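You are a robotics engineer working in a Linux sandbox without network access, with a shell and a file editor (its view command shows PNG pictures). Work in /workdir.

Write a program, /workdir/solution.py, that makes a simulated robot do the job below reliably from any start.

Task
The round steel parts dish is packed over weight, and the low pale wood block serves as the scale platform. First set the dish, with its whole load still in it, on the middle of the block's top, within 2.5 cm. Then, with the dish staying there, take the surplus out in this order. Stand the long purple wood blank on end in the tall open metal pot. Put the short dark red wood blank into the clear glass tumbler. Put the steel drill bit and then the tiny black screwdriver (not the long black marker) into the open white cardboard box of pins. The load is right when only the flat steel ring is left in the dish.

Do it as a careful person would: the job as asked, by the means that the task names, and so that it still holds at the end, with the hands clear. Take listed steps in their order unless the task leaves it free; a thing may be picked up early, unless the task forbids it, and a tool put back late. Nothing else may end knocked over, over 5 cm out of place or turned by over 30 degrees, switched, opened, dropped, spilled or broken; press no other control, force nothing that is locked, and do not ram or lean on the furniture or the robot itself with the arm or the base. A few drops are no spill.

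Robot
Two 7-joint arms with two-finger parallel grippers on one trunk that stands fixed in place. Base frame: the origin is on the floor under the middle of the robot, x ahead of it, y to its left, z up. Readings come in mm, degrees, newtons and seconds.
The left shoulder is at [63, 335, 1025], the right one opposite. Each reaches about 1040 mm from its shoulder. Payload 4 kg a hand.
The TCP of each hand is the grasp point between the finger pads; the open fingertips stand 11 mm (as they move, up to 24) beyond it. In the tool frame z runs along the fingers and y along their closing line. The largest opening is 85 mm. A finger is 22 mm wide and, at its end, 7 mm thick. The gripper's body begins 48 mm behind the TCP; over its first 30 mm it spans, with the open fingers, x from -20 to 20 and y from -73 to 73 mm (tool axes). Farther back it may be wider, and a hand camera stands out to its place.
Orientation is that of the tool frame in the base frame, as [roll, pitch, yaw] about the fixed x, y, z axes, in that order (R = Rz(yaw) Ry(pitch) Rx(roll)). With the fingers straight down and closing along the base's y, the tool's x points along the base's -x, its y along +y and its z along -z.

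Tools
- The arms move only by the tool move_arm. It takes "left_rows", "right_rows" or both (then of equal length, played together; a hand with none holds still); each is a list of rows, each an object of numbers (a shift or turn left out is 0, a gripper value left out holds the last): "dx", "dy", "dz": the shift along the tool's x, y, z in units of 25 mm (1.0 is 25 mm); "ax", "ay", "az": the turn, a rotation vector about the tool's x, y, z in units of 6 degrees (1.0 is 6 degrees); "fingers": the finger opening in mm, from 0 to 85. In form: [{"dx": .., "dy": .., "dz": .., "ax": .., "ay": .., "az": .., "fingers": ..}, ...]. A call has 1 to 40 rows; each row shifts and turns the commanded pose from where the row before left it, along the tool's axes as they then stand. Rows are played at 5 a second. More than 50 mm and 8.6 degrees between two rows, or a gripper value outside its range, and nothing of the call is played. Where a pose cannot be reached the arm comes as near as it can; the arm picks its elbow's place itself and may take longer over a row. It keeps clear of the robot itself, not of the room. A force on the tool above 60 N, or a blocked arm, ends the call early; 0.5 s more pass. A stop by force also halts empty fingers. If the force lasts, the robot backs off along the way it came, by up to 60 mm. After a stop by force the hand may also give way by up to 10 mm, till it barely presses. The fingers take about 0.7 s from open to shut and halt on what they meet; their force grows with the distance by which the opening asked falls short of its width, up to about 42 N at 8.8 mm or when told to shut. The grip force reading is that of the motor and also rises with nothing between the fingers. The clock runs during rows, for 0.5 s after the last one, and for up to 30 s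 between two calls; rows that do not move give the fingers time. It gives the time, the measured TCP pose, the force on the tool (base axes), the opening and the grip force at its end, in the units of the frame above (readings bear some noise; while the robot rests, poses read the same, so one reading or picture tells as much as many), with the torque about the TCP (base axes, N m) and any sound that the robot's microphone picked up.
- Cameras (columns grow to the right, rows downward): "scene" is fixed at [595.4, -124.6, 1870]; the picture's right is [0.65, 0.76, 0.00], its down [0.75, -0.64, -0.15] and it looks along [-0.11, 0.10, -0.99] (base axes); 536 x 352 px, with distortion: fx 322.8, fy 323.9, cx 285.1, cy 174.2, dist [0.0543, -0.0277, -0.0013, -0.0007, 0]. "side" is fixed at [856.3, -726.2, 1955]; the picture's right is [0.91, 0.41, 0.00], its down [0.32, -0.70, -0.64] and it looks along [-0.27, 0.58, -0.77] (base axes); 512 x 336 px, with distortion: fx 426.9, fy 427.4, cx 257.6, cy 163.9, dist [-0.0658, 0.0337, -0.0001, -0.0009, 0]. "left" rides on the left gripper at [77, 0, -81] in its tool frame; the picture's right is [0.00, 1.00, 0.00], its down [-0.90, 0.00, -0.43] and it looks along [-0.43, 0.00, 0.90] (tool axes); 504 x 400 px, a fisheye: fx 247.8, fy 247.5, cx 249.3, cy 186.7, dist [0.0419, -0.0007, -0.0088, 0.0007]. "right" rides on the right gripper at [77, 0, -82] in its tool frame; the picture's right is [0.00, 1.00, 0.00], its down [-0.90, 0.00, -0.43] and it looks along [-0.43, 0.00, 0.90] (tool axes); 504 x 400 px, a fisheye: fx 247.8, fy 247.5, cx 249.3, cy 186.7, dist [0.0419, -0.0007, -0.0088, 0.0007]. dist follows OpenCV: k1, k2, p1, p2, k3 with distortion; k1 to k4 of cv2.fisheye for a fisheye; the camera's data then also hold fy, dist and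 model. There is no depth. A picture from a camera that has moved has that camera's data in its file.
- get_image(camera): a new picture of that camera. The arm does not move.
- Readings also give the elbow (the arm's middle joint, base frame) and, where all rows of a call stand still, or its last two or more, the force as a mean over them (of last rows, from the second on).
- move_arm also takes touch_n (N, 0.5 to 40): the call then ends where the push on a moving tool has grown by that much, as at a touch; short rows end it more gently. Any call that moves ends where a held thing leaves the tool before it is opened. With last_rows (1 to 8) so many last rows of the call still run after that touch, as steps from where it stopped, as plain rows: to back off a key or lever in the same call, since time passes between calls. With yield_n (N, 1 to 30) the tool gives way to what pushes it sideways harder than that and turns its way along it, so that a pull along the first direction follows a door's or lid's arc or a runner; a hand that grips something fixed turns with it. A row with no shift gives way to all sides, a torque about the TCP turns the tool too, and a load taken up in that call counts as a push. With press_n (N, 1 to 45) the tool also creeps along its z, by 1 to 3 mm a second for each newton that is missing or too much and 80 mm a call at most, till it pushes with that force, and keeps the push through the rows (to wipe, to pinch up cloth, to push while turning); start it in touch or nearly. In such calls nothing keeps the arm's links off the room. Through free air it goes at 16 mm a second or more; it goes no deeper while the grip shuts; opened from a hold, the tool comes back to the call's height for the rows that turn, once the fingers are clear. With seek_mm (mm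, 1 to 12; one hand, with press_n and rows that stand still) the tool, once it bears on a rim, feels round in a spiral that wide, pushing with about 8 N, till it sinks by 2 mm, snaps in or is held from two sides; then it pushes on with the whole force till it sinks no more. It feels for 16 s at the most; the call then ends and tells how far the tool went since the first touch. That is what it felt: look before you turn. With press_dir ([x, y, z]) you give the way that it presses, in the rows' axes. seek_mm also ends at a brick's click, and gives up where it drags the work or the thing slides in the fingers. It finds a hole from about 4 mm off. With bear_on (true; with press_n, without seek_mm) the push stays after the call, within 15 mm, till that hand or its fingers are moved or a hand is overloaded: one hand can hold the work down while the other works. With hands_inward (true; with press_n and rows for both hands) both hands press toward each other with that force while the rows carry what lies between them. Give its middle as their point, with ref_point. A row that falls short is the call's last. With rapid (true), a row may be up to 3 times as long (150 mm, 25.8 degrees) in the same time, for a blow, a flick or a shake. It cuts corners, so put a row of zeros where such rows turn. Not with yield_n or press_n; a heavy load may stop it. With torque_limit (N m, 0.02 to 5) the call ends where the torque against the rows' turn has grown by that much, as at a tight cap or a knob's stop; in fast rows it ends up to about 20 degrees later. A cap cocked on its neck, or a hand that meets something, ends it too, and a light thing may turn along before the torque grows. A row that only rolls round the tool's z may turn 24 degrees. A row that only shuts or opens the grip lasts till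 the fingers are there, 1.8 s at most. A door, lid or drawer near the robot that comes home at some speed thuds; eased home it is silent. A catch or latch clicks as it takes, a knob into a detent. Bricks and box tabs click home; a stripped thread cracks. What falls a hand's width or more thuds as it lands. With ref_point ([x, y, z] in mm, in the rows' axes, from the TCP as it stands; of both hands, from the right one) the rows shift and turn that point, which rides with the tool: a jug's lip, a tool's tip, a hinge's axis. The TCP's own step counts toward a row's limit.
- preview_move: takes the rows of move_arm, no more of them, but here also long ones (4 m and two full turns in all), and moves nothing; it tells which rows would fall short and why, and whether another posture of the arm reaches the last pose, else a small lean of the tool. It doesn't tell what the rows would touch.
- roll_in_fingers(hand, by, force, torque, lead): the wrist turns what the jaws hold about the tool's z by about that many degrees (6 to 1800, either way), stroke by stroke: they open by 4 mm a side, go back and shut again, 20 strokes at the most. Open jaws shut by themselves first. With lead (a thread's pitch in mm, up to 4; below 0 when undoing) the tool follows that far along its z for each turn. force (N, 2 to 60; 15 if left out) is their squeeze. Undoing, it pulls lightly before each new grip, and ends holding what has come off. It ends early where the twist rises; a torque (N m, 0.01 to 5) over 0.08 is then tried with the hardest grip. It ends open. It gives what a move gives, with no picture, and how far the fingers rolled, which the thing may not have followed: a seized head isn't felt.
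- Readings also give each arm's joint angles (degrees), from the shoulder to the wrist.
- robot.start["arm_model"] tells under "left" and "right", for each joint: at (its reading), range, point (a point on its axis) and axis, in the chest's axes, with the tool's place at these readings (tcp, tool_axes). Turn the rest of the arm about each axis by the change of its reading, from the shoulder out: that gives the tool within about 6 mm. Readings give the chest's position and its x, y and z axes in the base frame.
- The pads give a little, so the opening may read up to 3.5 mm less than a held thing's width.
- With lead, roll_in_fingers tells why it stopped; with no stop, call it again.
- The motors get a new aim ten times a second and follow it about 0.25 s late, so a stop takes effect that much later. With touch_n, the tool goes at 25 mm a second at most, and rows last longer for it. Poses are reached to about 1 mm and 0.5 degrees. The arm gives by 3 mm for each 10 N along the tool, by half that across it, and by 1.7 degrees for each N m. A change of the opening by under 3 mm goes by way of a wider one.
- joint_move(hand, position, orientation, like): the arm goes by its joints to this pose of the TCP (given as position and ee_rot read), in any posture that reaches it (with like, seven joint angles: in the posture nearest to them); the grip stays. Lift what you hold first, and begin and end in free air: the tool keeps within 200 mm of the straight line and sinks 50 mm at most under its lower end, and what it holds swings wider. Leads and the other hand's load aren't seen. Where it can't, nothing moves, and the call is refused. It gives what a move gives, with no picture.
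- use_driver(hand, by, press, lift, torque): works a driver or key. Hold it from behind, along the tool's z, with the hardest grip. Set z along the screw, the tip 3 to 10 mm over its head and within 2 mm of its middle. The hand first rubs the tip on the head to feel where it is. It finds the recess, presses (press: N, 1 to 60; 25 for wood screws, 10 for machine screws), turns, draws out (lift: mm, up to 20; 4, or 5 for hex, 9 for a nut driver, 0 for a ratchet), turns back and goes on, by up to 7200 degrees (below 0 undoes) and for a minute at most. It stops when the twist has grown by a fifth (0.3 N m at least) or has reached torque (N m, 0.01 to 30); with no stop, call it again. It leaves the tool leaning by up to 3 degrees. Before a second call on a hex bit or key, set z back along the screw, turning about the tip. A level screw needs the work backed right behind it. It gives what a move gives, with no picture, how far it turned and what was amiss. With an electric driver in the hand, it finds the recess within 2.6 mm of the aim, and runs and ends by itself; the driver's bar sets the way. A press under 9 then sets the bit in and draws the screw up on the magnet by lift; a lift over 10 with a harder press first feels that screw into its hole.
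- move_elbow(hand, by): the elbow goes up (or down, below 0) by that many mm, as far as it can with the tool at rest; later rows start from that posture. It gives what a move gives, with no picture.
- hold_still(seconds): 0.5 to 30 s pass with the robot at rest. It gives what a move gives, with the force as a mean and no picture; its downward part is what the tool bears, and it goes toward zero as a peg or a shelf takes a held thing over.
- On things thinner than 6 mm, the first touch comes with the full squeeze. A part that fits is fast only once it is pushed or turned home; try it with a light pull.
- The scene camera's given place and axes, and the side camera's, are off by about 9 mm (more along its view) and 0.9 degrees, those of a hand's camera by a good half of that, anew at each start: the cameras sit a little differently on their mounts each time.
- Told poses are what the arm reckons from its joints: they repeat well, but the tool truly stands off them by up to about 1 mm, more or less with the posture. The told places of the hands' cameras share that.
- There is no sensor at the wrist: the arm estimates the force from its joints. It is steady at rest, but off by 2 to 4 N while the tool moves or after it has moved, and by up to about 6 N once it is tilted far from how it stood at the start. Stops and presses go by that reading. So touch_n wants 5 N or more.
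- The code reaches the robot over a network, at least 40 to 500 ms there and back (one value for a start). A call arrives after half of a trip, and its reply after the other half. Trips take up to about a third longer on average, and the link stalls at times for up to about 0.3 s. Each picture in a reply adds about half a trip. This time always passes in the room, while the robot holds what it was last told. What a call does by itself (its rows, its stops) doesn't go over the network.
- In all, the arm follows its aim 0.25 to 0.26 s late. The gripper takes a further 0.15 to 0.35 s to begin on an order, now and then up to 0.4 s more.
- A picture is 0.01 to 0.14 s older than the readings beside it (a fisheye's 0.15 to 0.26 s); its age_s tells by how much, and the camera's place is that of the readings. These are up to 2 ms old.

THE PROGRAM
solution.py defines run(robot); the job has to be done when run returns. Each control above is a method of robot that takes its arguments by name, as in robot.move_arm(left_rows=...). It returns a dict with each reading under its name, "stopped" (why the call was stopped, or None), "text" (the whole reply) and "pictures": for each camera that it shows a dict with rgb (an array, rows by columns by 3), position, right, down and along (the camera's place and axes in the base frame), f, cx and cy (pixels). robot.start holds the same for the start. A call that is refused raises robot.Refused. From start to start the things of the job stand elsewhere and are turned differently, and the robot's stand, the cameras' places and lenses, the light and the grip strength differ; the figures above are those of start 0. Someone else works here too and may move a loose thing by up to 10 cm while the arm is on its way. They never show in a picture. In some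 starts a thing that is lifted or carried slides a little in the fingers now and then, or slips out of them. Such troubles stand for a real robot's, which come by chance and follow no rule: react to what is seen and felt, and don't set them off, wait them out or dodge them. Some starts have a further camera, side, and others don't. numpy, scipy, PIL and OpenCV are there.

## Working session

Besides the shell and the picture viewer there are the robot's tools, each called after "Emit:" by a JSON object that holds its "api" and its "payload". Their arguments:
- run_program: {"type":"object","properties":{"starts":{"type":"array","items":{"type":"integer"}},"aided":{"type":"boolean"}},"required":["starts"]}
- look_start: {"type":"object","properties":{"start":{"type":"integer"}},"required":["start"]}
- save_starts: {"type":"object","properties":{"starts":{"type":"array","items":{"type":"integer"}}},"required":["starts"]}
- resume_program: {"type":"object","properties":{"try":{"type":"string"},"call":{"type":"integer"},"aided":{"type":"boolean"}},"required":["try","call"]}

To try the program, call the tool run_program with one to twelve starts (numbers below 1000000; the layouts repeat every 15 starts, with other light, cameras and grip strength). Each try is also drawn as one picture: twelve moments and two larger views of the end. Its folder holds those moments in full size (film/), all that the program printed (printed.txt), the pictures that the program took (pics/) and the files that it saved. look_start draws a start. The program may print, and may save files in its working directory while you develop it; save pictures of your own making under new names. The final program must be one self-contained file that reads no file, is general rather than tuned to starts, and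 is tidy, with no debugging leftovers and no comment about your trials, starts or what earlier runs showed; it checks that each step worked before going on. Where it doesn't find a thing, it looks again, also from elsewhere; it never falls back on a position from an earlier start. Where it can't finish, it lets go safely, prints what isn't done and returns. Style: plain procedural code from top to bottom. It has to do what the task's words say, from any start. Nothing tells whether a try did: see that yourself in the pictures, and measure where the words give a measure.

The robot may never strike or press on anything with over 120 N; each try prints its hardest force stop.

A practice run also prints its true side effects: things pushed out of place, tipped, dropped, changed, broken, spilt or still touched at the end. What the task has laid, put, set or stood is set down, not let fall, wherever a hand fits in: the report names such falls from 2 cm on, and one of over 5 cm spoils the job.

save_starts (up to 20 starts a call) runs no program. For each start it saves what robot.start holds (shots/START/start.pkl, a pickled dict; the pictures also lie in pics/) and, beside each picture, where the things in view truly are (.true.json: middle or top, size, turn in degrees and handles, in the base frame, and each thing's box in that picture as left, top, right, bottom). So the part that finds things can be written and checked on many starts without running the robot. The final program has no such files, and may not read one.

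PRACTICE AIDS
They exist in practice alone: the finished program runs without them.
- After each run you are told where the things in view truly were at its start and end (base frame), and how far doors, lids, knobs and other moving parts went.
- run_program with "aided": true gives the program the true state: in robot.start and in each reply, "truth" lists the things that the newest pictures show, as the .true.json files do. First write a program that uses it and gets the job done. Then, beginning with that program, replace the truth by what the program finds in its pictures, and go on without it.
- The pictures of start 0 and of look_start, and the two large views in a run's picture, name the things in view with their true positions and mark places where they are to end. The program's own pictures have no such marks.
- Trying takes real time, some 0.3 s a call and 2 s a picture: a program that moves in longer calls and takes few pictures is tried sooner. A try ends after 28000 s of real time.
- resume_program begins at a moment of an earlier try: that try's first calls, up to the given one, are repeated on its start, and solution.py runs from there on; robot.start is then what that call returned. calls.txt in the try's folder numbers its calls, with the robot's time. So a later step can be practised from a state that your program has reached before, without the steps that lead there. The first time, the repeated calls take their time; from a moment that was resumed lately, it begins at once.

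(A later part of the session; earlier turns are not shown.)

```bash
cd /workdir && cat src/i_job.py && cat dev/h1.py
```

```text
# ---------------------------------------------------------------- picking up and setting down

def holding(cell):
    """Whether the held thing is still between the fingers."""
    low, high = HELD[cell["held"]]
    return low < opening(cell, cell["busy"]) < high


def note_release(cell):
    """Notes that the held thing has left the hand, and where."""
    things, name = cell["things"], cell["held"]
    carry = tool(cell, cell["busy"]) @ cell["hold"] @ np.linalg.inv(things[name])
    for part in [name] + (contents(things, name) if name == "dish" else []):
        things[part] = carry @ things[part]
    cell["held"], cell["sides used"] = None, []


def lower(cell, goal):
    """Moves gently to the goal until something is touched; gives the distance that is left."""
    hand = cell["busy"]
    follow(cell, hand, line(tool(cell, hand), goal, 5), touch=8)
    return np.linalg.norm(place_of(goal) - place_of(tool(cell, hand)))


def let_go(cell):
    """Opens the fingers a little and draws the hand out."""
    hand, name = cell["busy"], cell["held"]
    note_release(cell)
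    set_fingers(cell, hand, RELEASE[name])
    now = tool(cell, hand)
    follow(cell, hand, line(now, shift((-now[:3, 2] if name == "dish" else UP) * 65) @ now, 13))


def pick(cell, name):
    """Grips and lifts a thing that has just been seen; gives the plan, or None if that did not work."""
    things = cell["things"]
    plan = best_dish_transfer(cell) if name == "dish" else best_part_transfer(cell, name)
    if plan["cost"] == np.inf:
        return None
    hand, grip, seen = plan["hand"], plan["grip"], things[name]
    back = -grip[:3, 2] if name == "dish" else UP
    onward = line(raised(grip, 90), raised(plan["release"], 60), 40) if name == "dish" else [raised(grip, 60)]
    if not travel(cell, hand, shift(back * 55) @ grip, [grip, *onward], plan["width"]):
        cell["failed grips"].append(grip)
        return None
    views = [look(cell, hand)]
    for thing in ["dish", name] if name in contents(things, "dish") else [name]:
        spread = (1.5, 1.5, 0, 0, 0, 0) if thing == "dish" else (0.3, 2, 0, 0, 0, 1.5)
        pose, fit = refit(views, thing, things[thing], things[thing], spread)
        if fit < CONFIRMED[thing]:
            cell["failed grips"].append(grip)
            return None
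    if keep_track(cell):
        return None
    things[name], grip = pose, pose @ np.linalg.inv(seen) @ grip
    follow(cell, hand, line(tool(cell, hand), shift(back * 35) @ grip, 10))
    if lower(cell, grip) < (2 if name in RODS else 5):
        set_fingers(cell, hand, 0)
        cell["held"], cell["hold"] = name, np.linalg.inv(tool(cell, hand)) @ pose
        if holding(cell):
            follow(cell, hand, sweep(tool(cell, hand), raised(grip, 45), UP, 0, 9))
            cell["sides used"] = []
            keep_track(cell)
            return dict(plan, grip=grip)
        cell["held"] = None
        set_fingers(cell, hand, plan["width"])
    cell["failed grips"].append(grip)
    follow(cell, hand, line(tool(cell, hand), shift(back * 55) @ grip, 15))
    return None


def see_hold(cell, views, correct=True):
    """Corrects how the held thing sits in the fingers, and gives the pictures with it blotted out."""
    name, now = cell["held"], tool(cell, cell["busy"])
    if correct:
        spread = (3, 0.5, 2, 2 if name == "dish" else 0, 4, 0)
        pose, _ = refit(views, name, now @ cell["hold"], now @ shift(vec(z=15)), spread)
        cell["hold"] = np.linalg.inv(now) @ pose
    return blot(views, {name: now @ cell["hold"]})


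def hover(cell, plan):
    """Brings the held thing to just over its place, as hold and place are now known."""
    things, name, hand = cell["things"], cell["held"], cell["busy"]
    places = spots_for(things, name, plan["yaw"])
    release, cost = best_release(cell, things, hand, name, cell["hold"], places, plan["release"])
    if cost == np.inf:
        return False
    top = things[JOBS[name]][2, 3] + HALF[JOBS[name]][2]
    above = raised(release, top + 22 - lowest(release, tool_balls(cell, hand)))
    plan["release"], now = release, tool(cell, hand)
    if apart(now, above) < 15 and np.linalg.norm(turn_between(now, above)) < 10:
        return not follow(cell, hand, line(now, above, 10))
    return travel(cell, hand, above, [release])


def set_down(cell, release):
    """Lowers the held thing into its place; a rod that catches on the rim is eased along its length."""
    is_rod = cell["held"] in RODS
    left = lower(cell, raised(release, -2))
    for nudge in (0, 9, -9):
        if is_rod and 14 <= left < 34 and holding(cell):
            goal = shift(nudge * (release @ cell["hold"])[:3, 0] * (1, 1, 0)) @ release
            lower(cell, raised(goal, left + 4))
            left = lower(cell, raised(goal, -2))
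    return left < (34 if is_rod else 14)


def put(cell, plan):
    """Takes the held thing to its place and lets go of it there, if that can be done."""
    things, hand, name = cell["things"], cell["busy"], cell["held"]
    goal = JOBS[name]
    for _ in range(4):
        views = inspect(cell, goal, turn=plan["release"]) if holding(cell) else []
        if not (views and holding(cell) and relocate(cell, see_hold(cell, views), goal) and hover(cell, plan)):
            continue
        views = see_hold(cell, [look(cell, hand)], name not in RODS)
        gone = is_missing(views, goal, things[goal], 8) if goal in VESSELS else shows_elsewhere(cell, views, goal)
        if gone or not holding(cell) or not hover(cell, plan):
            continue
        above = tool(cell, hand)
        if set_down(cell, plan["release"]) and holding(cell):
            let_go(cell)
            return
        if holding(cell):
            follow(cell, hand, line(tool(cell, hand), above, 15))


def put_aside(cell, plan):
    """Sets the held thing down where the dish first stood, else where it was taken, else on whatever is below it."""
    hand, name, release = cell["busy"], cell["held"], plan["release"]
    if not plan["layover"]:
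        release, cost = best_release(cell, cell["things"], hand, name, cell["hold"], layover_spots(cell, name))
        release = release if cost < np.inf else raised(plan["grip"], 2)
    if not travel(cell, hand, raised(release, 60), [release]):
        release = raised(tool(cell, hand), BENCH - lowest(tool(cell, hand), tool_balls(cell, hand)))
    if holding(cell):
        lower(cell, release)
        let_go(cell)


# ---------------------------------------------------------------- the job

def dish_is_placed(cell):
    dish, block = cell["things"]["dish"], cell["things"]["block"]
    return dish[2, 3] > floor_of("block", block) + 10 and apart(dish, block) < 18


def has_arrived(cell, name):
    """Looks whether a thing that has left the hand is in its place.

    Rods sink out of sight among the pins, so for them the box has to stand where they were let go.
    """
    things, goal = cell["things"], JOBS[name]
    if name == "dish":
        views = blot(look_for(cell, name), {name: things[name]})
        return bool(views) and dish_is_placed(cell) and not shows_elsewhere(cell, views, goal)
    released = things.pop(name)
    views = look_for(cell, goal)
    things[name] = released
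    if name in RODS or not views:
        return bool(views) and is_in(things, name, goal)
    spot, rim = things[goal][:2, 3], things[goal][2, 3] + HALF[goal][2]
    z = rim + 10 if name == "purple" else floor_of(goal, things[goal]) + 15
    return len(colour_patch(views, name, z, spot - 28, spot + 28)) > 50


def do_step(cell, name):
    """Brings one thing to its place, trying again from wherever it lies."""
    cell["failed grips"], misses = [], 0
    for _ in range(9):
        if find(cell, name):
            if name == "dish" and name not in cell["handled"]:
                cell["free spot"] = cell["things"][name][:2, 3]
            plan = pick(cell, name)
            if plan is None:
                continue
            if not plan["layover"]:
                put(cell, plan)
            if cell["held"] and holding(cell):
                put_aside(cell, plan)
            if cell["held"]:
                note_release(cell)
            cell["handled"].append(name)
        else:
            misses += 1
        if name in cell["handled"] and has_arrived(cell, name):
            return True
        if misses == 3:
            break
    return False


def find_uprights(cell):
    """Finds the dish, the block and the vessels; tells whether all of them were found."""
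    overview = look(cell, "scene")
    unwind_wrists(cell)
    for _ in range(3):
        views = survey(cell)
        if len(cell["mounts"]) < len(HANDS):
            continue
        if all([name in cell["things"] or locate(cell, views, name, *BENCH_AREA) for name in UPRIGHTS]):
            sight_in(cell, overview)
            return True
    return False


def last_look(cell):
    """What is amiss with the dish and its load."""
    views = look_for(cell, "dish", 2)
    if not views:
        return ["the dish was not seen at the end"]
    left = read_dish(cell, views, LOAD)
    faults = [f"the {name} part seems to be in the dish still" for name in left if name != "ring"]
    if "ring" not in left:
        faults.append("the ring was not seen in the dish")
    if not dish_is_placed(cell):
        faults.append("the dish is not on the middle of the block")
    return faults


def run(robot):
    cell = {"robot": robot, "now": dict(robot.start), "arms": robot.start["arm_model"], "mounts": {}, "things": {},
            "busy": None, "held": None, "hold": None, "free spot": None, "done": [], "handled": [],
            "failed grips": [], "sides used": [], "surveys": 0}
    if find_uprights(cell):
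        for name in JOBS:
            if do_step(cell, name):
                cell["done"].append(name)
            elif name not in RODS or is_in(cell["things"], name, "dish"):
                break  # Only a rod that has left the dish may have sunk out of sight among the pins.
    faults = [f"{name} to {goal}" for name, goal in JOBS.items() if name not in cell["done"]]
    if not faults and last_look(cell):
        faults = last_look(cell)
    park(cell, cell["busy"])
    print("Not done: " + "; ".join(faults) if faults else "Done: only the ring is left in the dish on the block.")
exec(open('/workdir/dev/raw.py').read())
def wide(views,now,hold):
    slide,droop,swing=grid(np.arange(0,25,3),np.arange(0,61,4),(-12,-6,0,6,12))
    pivot=shift(vec(z=20))
    poses=now@pivot@spin(vec(droop*np.sign(hold[1,3]),swing))@np.linalg.inv(pivot)@shift(vec(z=slide))@hold
    f=edge_fit(views,'dish',poses,2.0); out=[]
    for k in np.argsort(-f)[:3]:
        p,fit=refit(views,'dish',poses[k],now@shift(vec(z=15)),(3,.5,2,2,4,0)); out.append((fit,k,p))
    fit,k,p=max(out,key=lambda o:o[0])
    return p,fit,slide[k],droop[k]
def rep(tag,v,T,hold):
    t=time.process_time(); p,fit,s,d=wide([v],T,hold); p0,f0=refit([v],'dish',T@hold,T@shift(vec(z=15)),(3,.5,2,2,4,0))
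    rim=apply(np.linalg.inv(T)@p,outline('dish')[0]); near=rim[np.argmin(np.abs(rim[:,1])+np.abs(rim[:,0]))]
    print(tag,'grid',s,d,'fit %.2f (narrow %.2f)'%(fit,f0),'in hand',place_of(np.linalg.inv(T)@p).round(),'tilt %.0f'%np.degrees(np.arccos(p[2,2])),'rim',near.round(),'%.1fs'%(time.process_time()-t)); return p
if __name__=='__main__':
  ims=[]
  for R,ref,g,ns in (('021_start111','022_start111','040_right',('052_right','057_right','066_right')),('021_start115','022_start115',None,('054_right','059_right')),('021_start110','022_start110',None,('051_right',))):
    r=Raw(R,ref); X=load(f'/workdir/runs/{ref}/v11.pkl')['extra']['held']['right'][1]; print(place_of(X))
    for n in ns:
        v,T=r.pic(n,4); p=rep(R[9:]+' '+n,v,T,X); im=v['rgb'].copy()
        for a,b in pixels(v,apply(p,outline('dish')[0])): cv2.circle(im,(int(a),int(b)),1,(0,255,0),-1)
        ims.append(im[40:340,60:460])
  sheet(ims,3,'/tmp/a.png')
  r=Raw('021_start110','022_start110')
  th={'dish':shift(vec(492,-180,966)),'box':standing(np.array([549,-59,926,67.]))}
  for n in ('210_right','222_right'):
    v,T=r.pic(n,8); print(n,place_of(T),T[:3,2],[ (dz,round(float(clearance({'dish':th['dish']},raised(T,-dz),hand_balls(17))),1)) for dz in (0,10,20,30,40,50)])
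```

```bash
cd /workdir && cat src/g_plan.py src/h_see.py
```

```text
# ---------------------------------------------------------------- planning grips, set-downs and viewpoints

def tightness(gap, wanted):
    """A cost that grows as a gap falls short of the wanted one."""
    return np.where(gap < -1, np.inf, 6 * np.clip(1 - gap / wanted, 0, None) ** 2)


def grips_on_dish(things):
    """Tool poses that grip the dish by its wall, the opening to come with, and what each costs."""
    bearing, roll = grid(np.arange(0, 360, 15), (90, -90))
    wall = things["dish"] @ spin(vec(z=bearing)) @ shift(vec(63.5, 0, -4))
    grips, balls = wall @ pointing(180, 20, roll) @ shift(vec(z=-24.5)), hand_balls(22)
    cost = tightness(clearance(without(things, *UPRIGHTS), grips, balls), 8)
    cost += tightness(clearance(without(things, "dish", *LOAD), grips, balls), 25)
    return grips, np.full(len(grips), 22), cost


def grips_on_part(things, name, any_grip):
    """Tool poses that grip a part across its length, the opening to come with, and what each costs."""
    alongs, leans, widths, over_underside = GRIPS[name]
    choices = (HANDLES[name], range(-45, 46, 15), (-12, 0, 12)) if any_grip else (alongs, leans, 0)
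    along, lean, cant, roll, end = grid(*choices, (0, 180), (0, 180) if name in BLANKS else 0)
    grips = things[name] @ spin(vec(z=end)) @ shift(vec(along)) @ spin(vec(cant))
    grips = grips @ pointing(0, lean, roll) @ shift(vec(z=-16))
    corners = np.c_[vec(*grid((-11, 11), (-8, 8), fingertip(10))), np.zeros(4)]
    depth = over_underside - HALF[name][2] - lowest(np.linalg.inv(things[name]) @ grips, corners)
    back = np.maximum(depth, 0) / np.cos(np.radians(lean))
    grips = grips @ shift(vec(z=-back))
    parts = {part: things[part] for part in BLANKS + RODS if part in things and part != name}
    fixed = without(things, *LOAD)
    costs = np.array([tightness(clearance(parts, grips, hand_balls(width)) + 2, 7) + 12 / (width - 2 * HALF[name][1])
                      + tightness(clearance(fixed, grips, hand_balls(width)), 7) for width in widths])
    cost = costs.min(0) + np.abs(cant) / 4 + ((back / 7) ** 2 if name in BLANKS else (lean / 18) ** 2)
    return grips, np.take(widths, costs.argmin(0)), cost


def spots_for(things, name, yaw=None):
    """Poses in which the thing may be let go at its goal, and what each costs."""
    goal = JOBS[name]
    if name == "dish":
        choices = yaw, 0, 0, 0, 0
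    elif name == "purple":
        choices = range(0, 360, 15), (-90, 90), 0, 0, 0
    elif name == "red":
        choices = range(0, 360, 30), (-90, -75, -60, -45, 45, 60, 75, 90), range(-15, 16, 5), 0, (0, 4, 8, 13, 20)
    else:
        lengthwise = heading(things[goal][:3, 0]) + np.array([0, 180])
        choices = lengthwise, range(-24, 25, 12), 0, range(-30, 31, 15), (0, 5, 10, 16) if name == "bit" else (10, 16)
    bearing, pitch, along, roll, gap = grid(*choices)
    spots = shift(place_of(things[goal])) @ spin(vec(z=bearing)) @ shift(vec(along, roll * 0.45)) @ spin(vec(y=pitch))
    spots[:, 2, 3] = floor_of(goal, things[goal]) + np.abs(spots[:, 2, :3]) @ HALF[name] + gap
    cost = gap / 3 + (np.abs(pitch) + np.abs(roll)) / 12 * (name in RODS)
    if name == "red":
        cost += tightness(clearance({goal: things[goal]}, spots, thing_balls(name)), 6)
    return spots @ spin(vec(roll)), cost


def layover_spots(cell, name):
    """Poses on the bench where the dish first stood, and what it costs to carry on from each."""
    things, turns = cell["things"], np.arange(-180, 180, 30)
    yaws = heading(things[name][:3, 0]) + turns
    spots = shift(vec(*cell["free spot"], BENCH + HALF[name][2] + 0.5)) @ spin(vec(z=yaws))
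    onward = [best_transfer(cell, dict(things, **{name: spot}), name, spots_for(things, name, yaw))["cost"]
              for spot, yaw in zip(spots, yaws)]
    return spots, np.minimum(onward, 40) + np.abs(turns) / (10 if name == "dish" else 90)


def best_release(cell, things, hand, name, hold, places, near=None):
    """The tool pose for letting go of a thing held like this in one of the places, and its cost."""
    spots, cost = places
    poses = spots @ np.linalg.inv(hold)
    keep = (poses[:, 2, 2] < -0.4) & (poses[:, 2, 3] > spots[:, 2, 3]) & np.isfinite(cost)
    if not keep.any():
        return None, np.inf
    poses, cost, balls = poses[keep], cost[keep], hand_balls(RELEASE[name])
    cost += np.maximum(posture(cell, hand, poses)[1], posture(cell, hand, raised(poses, 110))[1])
    others = without(things, name, JOBS[name], *LOAD)
    cost += tightness(clearance(others, poses, balls), 20)
    cost += tightness(clearance({JOBS[name]: things[JOBS[name]]}, poses, balls), 6)
    if near is not None:
        cost += 3 * np.linalg.norm(poses[:, :3, :3] - near[:3, :3], axis=(1, 2))
    return poses[cost.argmin()], cost.min()


def best_transfer(cell, things, name, places, layover=False):
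    """The cheapest way to bring a thing to one of the places: hand, grip, opening and the pose for letting go."""
    grips, widths, grip_cost = grips_on_dish(things) if name == "dish" else grips_on_part(things, name, layover)
    for failed in cell["failed grips"]:
        grip_cost = grip_cost + 3 * (np.linalg.norm((grips - failed) * (1, 1, 1, 0.02), axis=(1, 2)) < 0.4)
    best = {"cost": np.inf}
    for hand in HANDS:
        joints, strain = posture(cell, hand, grips)
        costs = grip_cost + np.maximum(strain, posture(cell, hand, raised(grips, 65))[1]) + 0.7 * (hand != cell["busy"])
        for index in np.argsort(costs):
            if costs[index] + places[1].min() >= best["cost"]:
                break
            release, cost = best_release(cell, things, hand, name, np.linalg.inv(grips[index]) @ things[name], places)
            if name == "dish" and cost < np.inf:
                way = posture(cell, hand, raised(line(grips[index], release, 40), 100))
                cost += way[1].max() if np.abs(np.diff([joints[index], *way[0]], axis=0)).max() < 60 else np.inf
            if costs[index] + cost < best["cost"]:
                best = {"cost": costs[index] + cost, "hand": hand, "grip": grips[index], "width": widths[index],
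                        "release": release, "layover": layover, "yaw": None}
    return best


def best_part_transfer(cell, name):
    """As best_transfer; a part that lies awkwardly is first laid on the bench, to be gripped anew."""
    things = cell["things"]
    plans = [best_transfer(cell, things, name, spots_for(things, name))]
    if plans[0]["cost"] > 22:
        plans.append(best_transfer(cell, things, name, layover_spots(cell, name), layover=True))
    return min(plans, key=lambda plan: plan["cost"])


def best_dish_transfer(cell):
    """As best_transfer, with the dish turned so that its parts can be taken out well afterwards."""
    things, best = cell["things"], {"cost": np.inf}
    for turn in (0, 25, -25, 55, -55, 90, -90, 130, -130, 170):
        if abs(turn) / 15 + 14 > best["cost"]:
            break
        yaw = heading(things["dish"][:3, 0]) + turn
        places = spots_for(things, "dish", yaw)
        plan = dict(best_transfer(cell, things, "dish", places), yaw=yaw)
        carry = places[0][0] @ np.linalg.inv(things["dish"])
        later = dict(things, **{name: carry @ things[name] for name in ["dish"] + contents(things, "dish")})
        plan["cost"] += abs(turn) / 15
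        for name in BLANKS + RODS:
            if name in later and plan["cost"] < best["cost"]:
                onward = best_transfer(cell, later, name, spots_for(later, name))
                plan["cost"] += min(onward["cost"], 40 if name in BLANKS else 20)
                del later[name]
        best = min(best, plan, key=lambda option: option["cost"])
    return best


def exposure(things, points):
    """A cost for holding something out towards the bench's front edge, or over a vessel."""
    front = min(things[name][0, 3] for name in UPRIGHTS)
    over = [np.linalg.norm(points[:, :2] - things[name][:2, 3], axis=1) < 60 for name in VESSELS]
    return np.clip(front - points[:, 0], 0, None) / 10 + 3 * np.any(over, 0)


def viewpoints(cell, hand, name, turns):
    """Tool poses, each with one of these turns, for seeing a thing; the sides they show it from; and their costs."""
    camera = shift(vec(77, 0, -81.5)) @ spin(vec(y=-25.5))
    balls = tool_balls(cell, hand) if cell["held"] else hand_balls(85)
    x, y, z, index = grid(np.arange(-200, 201, 40), np.arange(-200, 201, 40), (150, 200), np.arange(len(turns)))
    target = apply(cell["things"][name], outline(name if name in UPRIGHTS else "ring")[0][::4])
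    poses = shift(target.mean(0) + vec(x, y, z) - (turns[index] @ camera)[:, :3, 3]) @ turns[index]
    sight = unit(apply(np.linalg.inv(poses @ camera), target))
    local = apply(np.linalg.inv(camera), balls[:, :3])
    reach = np.sqrt(np.clip(1 - (balls[:, 3] + 4) ** 2 / dot(local, local), 0, 1))
    front = local[:, 2] > 30
    hidden = (np.float32(sight) @ np.float32(unit(local[front])).T > reach[front]).any(-1)
    hidden |= (np.abs(sight[..., 0]) > 0.6) | (sight[..., 2] < 0.62)
    cost = 14 * hidden.mean(-1) + (np.hypot(x, y) / z / 0.55) ** 2 + z / 80 + 4 * (1 - sight[..., 2].mean(-1))
    keep = np.argsort(cost)[:700]
    poses, cost = poses[keep], cost[keep]
    if cell["held"]:
        cost += exposure(cell["things"], place_of(poses @ cell["hold"]))
    gap = np.minimum(clearance(obstacles(cell), poses, balls), lowest(poses, balls) - BENCH - 35)
    return poses, unit(vec(x, y, z))[keep], cost + posture(cell, hand, poses)[1] + tightness(gap - 22, 25)


# ---------------------------------------------------------------- keeping track of the things

def search(views, name, floor, low, high):
    """The likeliest pose of a thing on a floor within a rectangle, and its fit."""
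    if name in BLANKS:
        return find_blank(views, name, floor, low, high)
    return find_outline(views, name, floor + HALF[name][2], low, high)


def locate(cell, views, name, low, high, floor=BENCH):
    """Looks for a thing on a floor within a rectangle, and notes its pose if it is there."""
    pose, fit = search(views, name, floor, low, high) if views else (None, 0)
    if fit > FOUND[name]:
        cell["things"][name] = pose
    return fit > FOUND[name]


def relocate(cell, views, name):
    """Finds an upright thing again, where it last stood or around there; what lies in it moves along."""
    things = cell["things"]
    old = things[name]
    floors = {BENCH, floor_of("block", things["block"])} if name == "dish" else {BENCH}
    for reach in (120,) if name == "dish" else (10, 120):
        fits = [search(views, name, floor, old[:2, 3] - reach, old[:2, 3] + reach) for floor in floors]
        pose, fit = max(fits, key=lambda fit: fit[1])
        if fit > 0.11 and edge_fit(views, name, pose[None])[0] > CONFIRMED[name]:
            for part in contents(things, name):
                things[part] = shift(place_of(pose) - place_of(old)) @ things[part]
            things[name] = pose
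            return True
    return False


def is_missing(views, name, pose, needed):
    """Whether the needed number of points on a thing's noted rim are in plain view, and yet show no edge."""
    marks = edge_marks(views, name, shift(vec(*grid(np.arange(-4, 5), np.arange(-4, 5)))) @ pose)
    return np.sum(~np.isnan(marks), (0, 2)).min() >= needed and average(marks, (0, 2), 4).max() < 0.47


def shows_elsewhere(cell, views, name):
    """Whether the pictures show the thing away from its noted place; only then is the note changed."""
    before = dict(cell["things"])
    if relocate(cell, views, name) and apart(before[name], cell["things"][name]) > 12:
        return True
    cell["things"].update(before)
    return False


def keep_track(cell):
    """Follows the vessels in the fixed camera's picture; tells whether one of them has been moved."""
    held = {cell["held"]: tool(cell, cell["busy"]) @ cell["hold"]} if cell["held"] else {}
    views = blot([look(cell, "scene")], held)
    missing = [name for name in VESSELS if is_missing(views, name, cell["things"][name], 20)]
    return any([shows_elsewhere(cell, views, name) for name in missing])


def read_dish(cell, views, names):
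    """Looks for these parts in the dish, and gives the names of those that are there."""
    dish, found = cell["things"]["dish"], []
    low, high, floor = dish[:2, 3] - 45, dish[:2, 3] + 45, floor_of("dish", dish)
    for group in ("purple",), ("red",), RODS, ("ring",):
        group = [name for name in group if name in names]
        if len(group) > 1:
            bit, screwdriver = (search(views, name, floor, low, high)[1] for name in group)
            group = group[::-1] if screwdriver > 1.2 * bit else group
        for name in group:
            if locate(cell, views, name, low, high, floor):
                found.append(name)
                views = blot(views, {name: cell["things"][name]})
    return found


def refit(views, name, pose, axes, spread):
    """Improves a pose by small shifts and turns along the given axes."""
    fit = blank_fit if name in BLANKS else edge_fit
    spread = np.array(spread, float)

    def moved(p):
        return axes @ shift(p[..., :3]) @ spin(p[..., 3:]) @ np.linalg.inv(axes) @ pose

    def score(p, blur):
        return fit(views, name, moved(p), blur) - 0.004 * np.sum((p / (spread + 0.01)) ** 2, -1)

    rough, _ = best_fit(lambda p: score(p, 2.5), np.zeros(6), 1.5 * spread, 5, 300)
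    best, best_score = best_fit(lambda p: score(p, 1), rough, spread / 2, 8, 150)
    return moved(best), best_score


def survey(cell):
    """Looks over the whole bench with both hands, each time from other places; at first sights their cameras in."""
    views, aside = [], (0, 110, -70)[cell["surveys"] % 3]
    cell["surveys"] += 1
    for hand in HANDS[::-1]:
        pair = []
        for x, y, inward, lean in ((480, 220, 0, 25), (690, 140, 12, 37)):
            pose = shift(vec(x, SIDE[hand] * (y + aside), 1220)) @ pointing(-SIDE[hand] * inward, lean)
            travel(cell, hand, pose, fingers=85)
            pair.append(look(cell, hand))
        if hand not in cell["mounts"]:
            both = dict(pair[1], grey=(pair[0]["grey"] + pair[1]["grey"]) / 2)
            mount, fit = mount_error(both, tool(cell, hand))
            if fit > 0.33:
                cell["mounts"][hand] = mount
        views += [make_view(cell, hand, view["picture"]) for view in pair]
    return views


def sight_in(cell, view):
    """Works out how the fixed camera sits off its told place, from where the upright things show in its picture."""
    def score(p, blur):
        to_told = view["pose"] @ np.linalg.inv(view["pose"] @ standing(p))
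        return sum(edge_fit([view], name, to_told @ cell["things"][name], blur) for name in UPRIGHTS)

    rough, _ = best_fit(lambda p: score(p, 2), np.zeros(4), (20, 20, 12, 0.8), 5, 1500)
    cell["mounts"]["scene"] = standing(best_fit(lambda p: score(p, 1), rough, (3, 3, 8, 0.4), 8, 200)[0])


def inspect(cell, name, count=1, turn=None):
    """Close pictures of a thing from different sides, shunning sides that were used lately."""
    options = {}
    for hand in [cell["busy"]] if cell["held"] else HANDS:
        outward = heading(place_of(cell["things"][name]) - vec(63, 335 * SIDE[hand]))
        turns = pointing(*grid(outward + np.array([-35, 0, 35]), (10, 22, 35, 50))) if turn is None else turn[None]
        options[hand] = viewpoints(cell, hand, name, shift(-place_of(turns)) @ turns)
    hand = min(options, key=lambda hand: options[hand][2].min() + 3 * (hand != cell["busy"]))
    (poses, bearings, costs), views = options[hand], []
    for seen, bearing in cell["sides used"]:
        costs = costs + 2.5 * (seen == name) * (bearings @ bearing > 0.97)
    for _ in range(count + 2):
        choice = np.argmin(costs + np.linalg.norm((poses - tool(cell, hand)) * (1, 1, 1, 0.004), axis=(1, 2)))
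        if len(views) == count or costs[choice] == np.inf:
            break
        if travel(cell, hand, poses[choice], fingers=None if cell["held"] else 85):
            views.append(look(cell, hand))
            cell["sides used"].append((name, bearings[choice]))
        elif cell["held"] and not holding(cell):
            break
        costs = costs + 10 * (bearings @ bearings[choice] > 0.9)
    return views


def look_for(cell, name, count=1):
    """Close pictures in which an upright thing has been found again; the whole bench is searched if it has gone."""
    for attempt in range(3):
        if attempt == 2:
            locate(cell, survey(cell), name, *BENCH_AREA)
        views = inspect(cell, name, count)
        if views and relocate(cell, views, name):
            return views
    return []


def find_on_bench(cell, name):
    """Looks for a part on the bench, around where it was last; it has to show twice, and outside the box of pins."""
    things, last = cell["things"], cell["things"][name]
    for reach in (130, 20):
        spot = things[name][:2, 3]
        if not locate(cell, inspect(cell, name, 2), name, spot - reach, spot + reach) or is_in(things, name, "box"):
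            things[name] = last
            return False
    return True


def find(cell, name):
    """Notes where the dish or a part now lies, and what lies beside it; tells whether it was found."""
    things = cell["things"]
    strayed = name in cell["handled"] and not is_in(things, name, "dish")
    if strayed and find_on_bench(cell, name):
        return True
    views = look_for(cell, "dish", 2)
    if views and name in ["dish"] + read_dish(cell, views, [part for part in JOBS if part not in cell["done"]]):
        return True
    if name in BLANKS:
        return locate(cell, survey(cell), name, *BENCH_AREA) and find_on_bench(cell, name)
    return name in cell["handled"] and name in RODS and not strayed and find_on_bench(cell, name)
```

```bash
cd /workdir && cat src/e_view.py src/f_find.py
```

```text
# ---------------------------------------------------------------- pictures

def pixels(view, points):
    """Column and row at which the points appear."""
    local = ((points - place_of(view["pose"])) @ view["pose"][:3, :3]).astype(np.float32)
    off_axis = np.hypot(local[..., 0], local[..., 1]) + 1e-6
    angle = np.minimum(np.arctan2(off_axis, local[..., 2]), 1.4)
    k = view["dist"]
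    if view["model"] == "fisheye":
        radius = angle * np.polyval([k[3], k[2], k[1], k[0], 1], angle ** 2)
    else:
        radius = np.tan(angle) * np.polyval([k[1], k[0], 1], np.tan(np.minimum(angle, 0.8)) ** 2)
    scale = (radius / off_axis)[..., None] * [view["f"], view["fy"]]
    return (local[..., :2] * scale + [view["cx"], view["cy"]]).astype(np.float32)


def sample(view, points, layer="tone"):
    """The picture's values where these points appear; NaN where they are hidden or outside it."""
    where = pixels(view, points).reshape(-1, points.shape[-2], 2)
    values = cv2.remap(view[layer], where, None, cv2.INTER_LINEAR, borderValue=(np.nan,) * 4)
    return values.reshape(points.shape[:-1] + view[layer].shape[2:])


def average(values, axis=None, prior=0.0):
    """Mean of the values that are not NaN; prior counts as that many zeros."""
    return np.nansum(values, axis) / (np.sum(~np.isnan(values), axis) + prior + 1e-9)


def covered(view, balls):
    """Picture mask of the balls."""
    mask = np.zeros(view["rgb"].shape[:2], np.uint8)
    sight = (balls[:, :3] - place_of(view["pose"])) @ view["pose"][:3, :3]
    for (u, v), local, radius in zip(pixels(view, balls[:, :3]), sight, balls[:, 3]):
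        if local[2] > 1.2 * radius:
            cv2.circle(mask, (int(u), int(v)), int(view["f"] * (radius + 3) / np.linalg.norm(local)), 1, -1)
    return mask > 0


def make_view(cell, camera, picture):
    """A picture with its corrected pose and its tone: log brightness, red/green and green/blue against the bench."""
    pose = shift(np.array(picture["position"], float))
    pose[:3, :3] = np.transpose([picture["right"], picture["down"], picture["along"]])
    view = dict(picture, picture=picture, pose=pose @ cell["mounts"].get(camera, np.eye(4)))
    smooth = cv2.GaussianBlur(picture["rgb"].astype(np.float32), (0, 0), 0.6)
    view["grey"] = smooth.mean(-1)
    view["tone"] = np.log(smooth + 10) @ np.float32([[1 / 3, 1, 0], [1 / 3, -1, 1], [1 / 3, 0, -1]])
    if camera in HANDS:
        rows, columns = np.indices(view["grey"].shape)
        view["tone"][np.hypot(columns - view["cx"], rows - view["cy"]) > 1.1 * view["f"]] = np.nan
    view["tone"][covered(view, picture["robot"])] = np.nan
    bench = sample(view, vec(*grid(np.arange(450, 1000, 12), np.arange(-600, 600, 12)), BENCH))
    bench = bench[bench[:, 1] + bench[:, 2] > 0.35]
    view["tone"] -= np.median(bench, 0) if len(bench) else 0
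    return view


def look(cell, camera):
    """A new picture; a hand's camera first gets time to come to rest."""
    if camera in HANDS:
        act(cell, "hold_still", seconds=0.5)
    picture = act(cell, "get_image", camera=camera)["pictures"][camera]
    return make_view(cell, camera, dict(picture, robot=robot_balls(cell)))


def blot(views, things):
    """The pictures with these things blotted out."""
    views = [dict(view, tone=view["tone"].copy()) for view in views]
    for view in views:
        for name, pose in things.items():
            view["tone"][covered(view, ridden(pose, thing_balls(name)))] = np.nan
    return views


def best_fit(score, start, spread, rounds=10, count=200):
    """The parameters near start with the highest score, by ever narrower sampling."""
    random = np.random.default_rng(0)
    best, spread = np.array(start, float), np.array(spread, float)
    for _ in range(rounds):
        guesses = best + spread * random.standard_normal((count, len(best)))
        guesses[0] = best
        elite = guesses[np.argsort(-score(guesses))[:count // 12]]
        best, spread = elite.mean(0), 0.7 * elite.std(0) + 0.3 * spread
    return best, score(best[None])[0]


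def mount_error(view, tool_pose):
    """How a hand camera sits off its told place, from the dark-to-light edges of the open finger pads, and the fit."""
    edges = np.array([[(-10, 42.5, -24), (-10, 42.5, 8)], [(-9, 42.5, 9.3), (7, 42.5, 9.3)],
                      [(11, 42, 7.2), (11, 47, 7.2)], [(11, 43.7, 6), (11, 43.7, -26)],
                      [(11, 48.8, -26), (11, 48.8, -3)], [(11, 44.5, -27.2), (11, 48, -27.2)],
                      [(11, 52.4, -6), (11, 52.4, -26)]])
    ends = apply(np.linalg.inv(view["pose"]) @ tool_pose, np.concatenate([edges, edges[:, ::-1] * [1, -1, 1]]))
    points = np.linspace(ends[:, 0], ends[:, 1], 6).reshape(-1, 3)
    across = np.tile(unit(np.cross(ends[:, 1], ends[:, 0])), (6, 1))

    def contrast(p, gap):
        to_base = view["pose"] @ np.linalg.inv(standing(p))
        light, dark = (sample(view, apply(to_base, points + way * gap * across), "grey") for way in (1, -1))
        return average(np.tanh((light - dark) / (light + dark + 10) * 2), -1) - 0.002 * p[:, 3] ** 2

    sideways = np.arange(-15, 16, 1.5)
    guesses = np.transpose(grid(sideways, sideways, 2 * sideways, 0))
    fits = [best_fit(lambda p: contrast(p, 0.5), guess, [1, 1, 2, 0.3], 12, 300)
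            for guess in guesses[np.argsort(-contrast(guesses, 1.6))[:4]]]
    best, fit = max(fits, key=lambda fit: fit[1])
    return standing(best), fit


# ---------------------------------------------------------------- finding things by their outline

def outline(name):
    """48 points round a thing as seen from above, their outward directions, and points inside it."""
    if name in RODS:
        half = np.concatenate([np.linspace((*a, 0), (*b, 0), count) for a, b, count in PROFILE[name]])
        outward = np.array([unit(vec(a[1] - b[1], b[0] - a[0])) for a, b, count in PROFILE[name] for _ in range(count)])
        inside = np.concatenate([half[:12] * (1, part, 1) for part in (-0.6, 0, 0.6)])
        return np.r_[half, half * (1, -1, 1)], np.r_[outward, outward * (1, -1, 1)], inside
    if name in ROUND:
        outward, along = spin(vec(z=np.arange(48) * 7.5))[:, :3, 0], 0
    else:
        outward = spin(vec(z=np.arange(48) // 12 * 90))[:, :3, 0]
        along = np.cross(UP, outward) * np.tile(np.linspace(-0.9, 0.9, 12), 4)[:, None]
    edge = (outward + along + UP) * RIM[name]
    return edge, outward, np.concatenate([edge[::3] * (part, part, 1) for part in (0.3, 0.55, 0.8)])


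def change(a, b):
    """How much two tones differ, from 0 to 1."""
    return np.tanh(np.sqrt((a - b) ** 2 @ np.float32([1, 12, 12])) / 0.3)


def likeness(tones, name):
    """How near the tones are to the thing's own, from 0 to 1."""
    return 1 / (1 + np.sum(((tones - TONE[name][0]) / TONE[name][1]) ** 2, -1))


def edge_marks(views, name, poses, blur=1.0):
    """For each picture, pose and outline point, how clearly an edge runs there; NaN where it is hidden."""
    edge, outward, _ = outline(name)
    marks = []
    for view in views:
        gap = blur * 1.5 * np.linalg.norm(place_of(poses[0]) - place_of(view["pose"])) / view["f"]
        on, outer, inner, onward = (sample(view, apply(poses, edge + gap * way))
                                    for way in (0, outward, -outward, np.cross(UP, outward)))
        mark = (change(on, outer) + change(on, inner)) / 2 - 0.5 * change(on, onward)
        if name in RODS:
            mark -= 0.4 * change(outer, sample(view, apply(poses, edge + 2.5 * gap * outward))) - 0.1
        marks.append(mark)
    return np.array(marks)


def edge_fit(views, name, poses, blur=1.0):
    """How well the pictures show an edge all along the thing's outline, from 0 to about 1."""
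    sides = average(edge_marks(views, name, poses, blur).reshape(len(views), -1, 4, 12), (0, 3), 3)
    return 0.7 * sides.mean(-1) + 0.3 * sides.min(-1)


def outline_fit(views, name, poses, blur=1.0):
    """The fit of the edge, weighed by the tones that show inside it and, for the dark hollows, by light around them."""
    edge, outward, inside = outline(name)
    weight = average(likeness(np.array([sample(view, apply(poses, inside)) for view in views]), name), (0, 2), 3)
    if name in ("box", "pot"):
        walls = np.array([sample(view, apply(poses, edge + 5 * outward)) for view in views])
        weight *= average(np.clip(2 * walls[..., 0] + 1.4, 0, 1), (0, 2))
    return weight * edge_fit(views, name, poses, blur)


def edge_peaks(views, name, z, low, high, count):
    """Likely x, y, z, yaw of a thing within a rectangle, from the pictures laid flat at its outline's height."""
    edge, outward, _ = outline(name)
    step, pad = 2.0 if name in UPRIGHTS else 1.2, 44
    xs, ys = (np.arange(a - pad * step, b + (pad + 1) * step, step) for a, b in zip(low, high))
    angles = np.radians(np.arange(12) * 30, dtype=np.float32)[:, None, None]
    marks, seen = np.float32(0), np.float32(0.5)
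    for view in views:
        flat = sample(view, vec(xs[:, None], ys, z + edge[0, 2])) * np.float32([1, 3.5, 3.5])
        gx, gy = np.gradient(flat, axis=(0, 1))
        xx, yy, xy = (cv2.GaussianBlur(dot(a, b), (5, 5), 0.8) for a, b in ((gx, gx), (gy, gy), (gx, gy)))
        lead = (xx - yy) * np.cos(angles) + 2 * xy * np.sin(angles)
        marks = marks + np.nan_to_num(np.maximum(lead, 0) / np.sqrt((xx + yy + 0.01) * (xx + yy + 1e-4)))
        seen = seen + ~np.isnan(xx)
    marks /= seen
    best, best_yaw = -1.0, 0
    for yaw in range(0, 1 if name in ROUND else 360 if name in RODS else 180, 5):
        turn = spin(vec(z=yaw))
        offsets = pad + np.rint(apply(turn, edge)[:, :2] / step).astype(int)
        bins = np.rint(heading(apply(turn, outward)) / 15).astype(int) % 12
        parts = [marks[k, i:i - 2 * pad, j:j - 2 * pad] for (i, j), k in zip(offsets, bins)]
        sides = np.array([sum(parts[first:first + 12]) for first in range(0, 48, 12)])
        score = sides.mean(0) + sides.min(0)
        best, best_yaw = np.maximum(score, best), np.where(score > best, yaw, best_yaw)
    peaks = []
    for _ in range(count):
        i, j = np.unravel_index(best.argmax(), best.shape)
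        peaks.append([xs[pad + i], ys[pad + j], z, best_yaw[i, j]])
        best[max(i - 6, 0):i + 7, max(j - 6, 0):j + 7] = -1
    return peaks


def find_outline(views, name, z, low, high):
    """Pose and fit of a level thing whose middle is at height z, within a rectangle."""
    spread = np.array([3, 3, 0, 3 * (name not in ROUND)])

    def rough_score(p):
        return outline_fit(views, name, standing(p), 1.6)

    def best_of(guesses):
        return max((best_fit(rough_score, guess, spread, 4, 60) for guess in guesses), key=lambda fit: fit[1])[0]

    rough = best_of(edge_peaks(views, name, z, low, high, 8 if name in UPRIGHTS else 14))
    if name in RODS:
        slide, flip = grid((-24, -12, 0, 12, 24), (0, 180))
        rough = best_of(np.c_[apply(standing(rough), vec(slide)), rough[3] + flip])
    best = best_fit(lambda p: edge_fit(views, name, standing(p)), rough, spread / 2, 8, 100)[0]
    return standing(best), outline_fit(views, name, standing(best[None]))[0]


# ---------------------------------------------------------------- finding the blanks by hue and edges

def colour(tones, name):
    """Above zero on the blank's hue, even where glare has paled it, and below zero elsewhere."""
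    local = (tones - np.float32(GREY)) @ np.float32(spin(vec(HUE[name]))[:3, :3])
    return np.tanh((local[..., 1] - 1.5 * np.abs(local[..., 2]) - 0.12) / 0.06)


def blank_edges(name):
    """Points on a blank's twelve edges, the edges' directions, and the two faces that meet there."""
    parts = []
    for axis, count in enumerate((int(HALF[name][0] / 5), 4, 4)):
        along, a, b = grid(np.linspace(-1, 1, 2 * count + 1)[1::2], (-1, 1), (-1, 1))
        parts.append(np.roll([vec(along, a, b), vec(1, 0 * a), vec(0, a, b)], axis, -1))
    points, ways, faces = np.concatenate(parts, 1)
    return points * HALF[name], ways, faces


def blank_fit(views, name, poses, blur=1.0):
    """How well the pictures show the blank's visible edges with its colour inside them, up to about 1."""
    points, ways, faces = blank_edges(name)
    total = 0.0
    for view in views:
        sight = apply(np.linalg.inv(poses), place_of(view["pose"])[None]) - points
        shown, across = (sight * faces > 0).sum(-1), np.cross(ways, unit(sight))
        gap = blur * 1.5 * np.linalg.norm(sight, axis=-1) / view["f"] * np.sign(dot(across, faces))
        outward = gap[..., None] * unit(across)
        on, outer, inner = (sample(view, apply(poses, points + way * outward)) for way in (0, 1, -1))
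        mark = (change(on, outer) + change(on, inner)) / 2 - 0.15
        mark += 0.15 * (colour(inner, name) + np.where(shown == 2, 1, -1) * colour(outer, name))
        total += np.nansum(mark * np.linalg.norm(across, axis=-1) * np.array([0, 1, 0.5])[shown], -1)
    return 2 * total / (len(points) * len(views))


def colour_patch(views, name, z, low, high):
    """The x, y of the largest patch of the blank's colour, in the pictures laid flat at height z."""
    xs, ys = (np.arange(a, b, 2.0) for a, b in zip(low, high))
    flat = np.nan_to_num([colour(sample(view, vec(xs[:, None], ys, z)), name) for view in views])
    mask = cv2.morphologyEx(np.uint8(flat.sum(0) + flat.max(0) > 0.3), cv2.MORPH_OPEN, np.ones((4, 4)))
    _, labels, stats, _ = cv2.connectedComponentsWithStats(mask)
    rows, columns = np.nonzero(labels == (1 + stats[1:, cv2.CC_STAT_AREA].argmax() if len(stats) > 1 else -1))
    return np.c_[xs[rows], ys[columns]]


def find_blank(views, name, floor, low, high):
    """Pose and fit of a blank that lies on or leans over a floor, within a rectangle."""
    patch = colour_patch(views, name, floor + 25, np.subtract(low, 30), np.add(high, 30))
    if not len(patch):
        return np.eye(4), 0.0
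    yaw = heading(np.linalg.eigh(np.cov(patch.T))[1][:, 1])

    def pose(p):
        return standing(p) @ spin(vec(y=p[..., 4]))

    def score(p, blur):
        underside = p[:, 2] - HALF[name][2] - HALF[name][0] * np.abs(np.sin(np.radians(p[:, 4])))
        return blank_fit(views, name, pose(p), blur) - 0.03 * np.maximum(floor - underside, 0)

    middle = [*patch.mean(0), floor + 17]
    rough = [best_fit(lambda p: score(p, 2.5), [*middle, yaw + turn, 0], [wide, wide, 6, wide, 4], 6, 250)
             for turn, wide in ((0, 4), (0, 12), (90, 12))]
    best, fit = best_fit(lambda p: score(p, 1), max(rough, key=lambda fit: fit[1])[0], [1.5, 1.5, 3, 1, 3], 10, 150)
    return pose(best), fit
```

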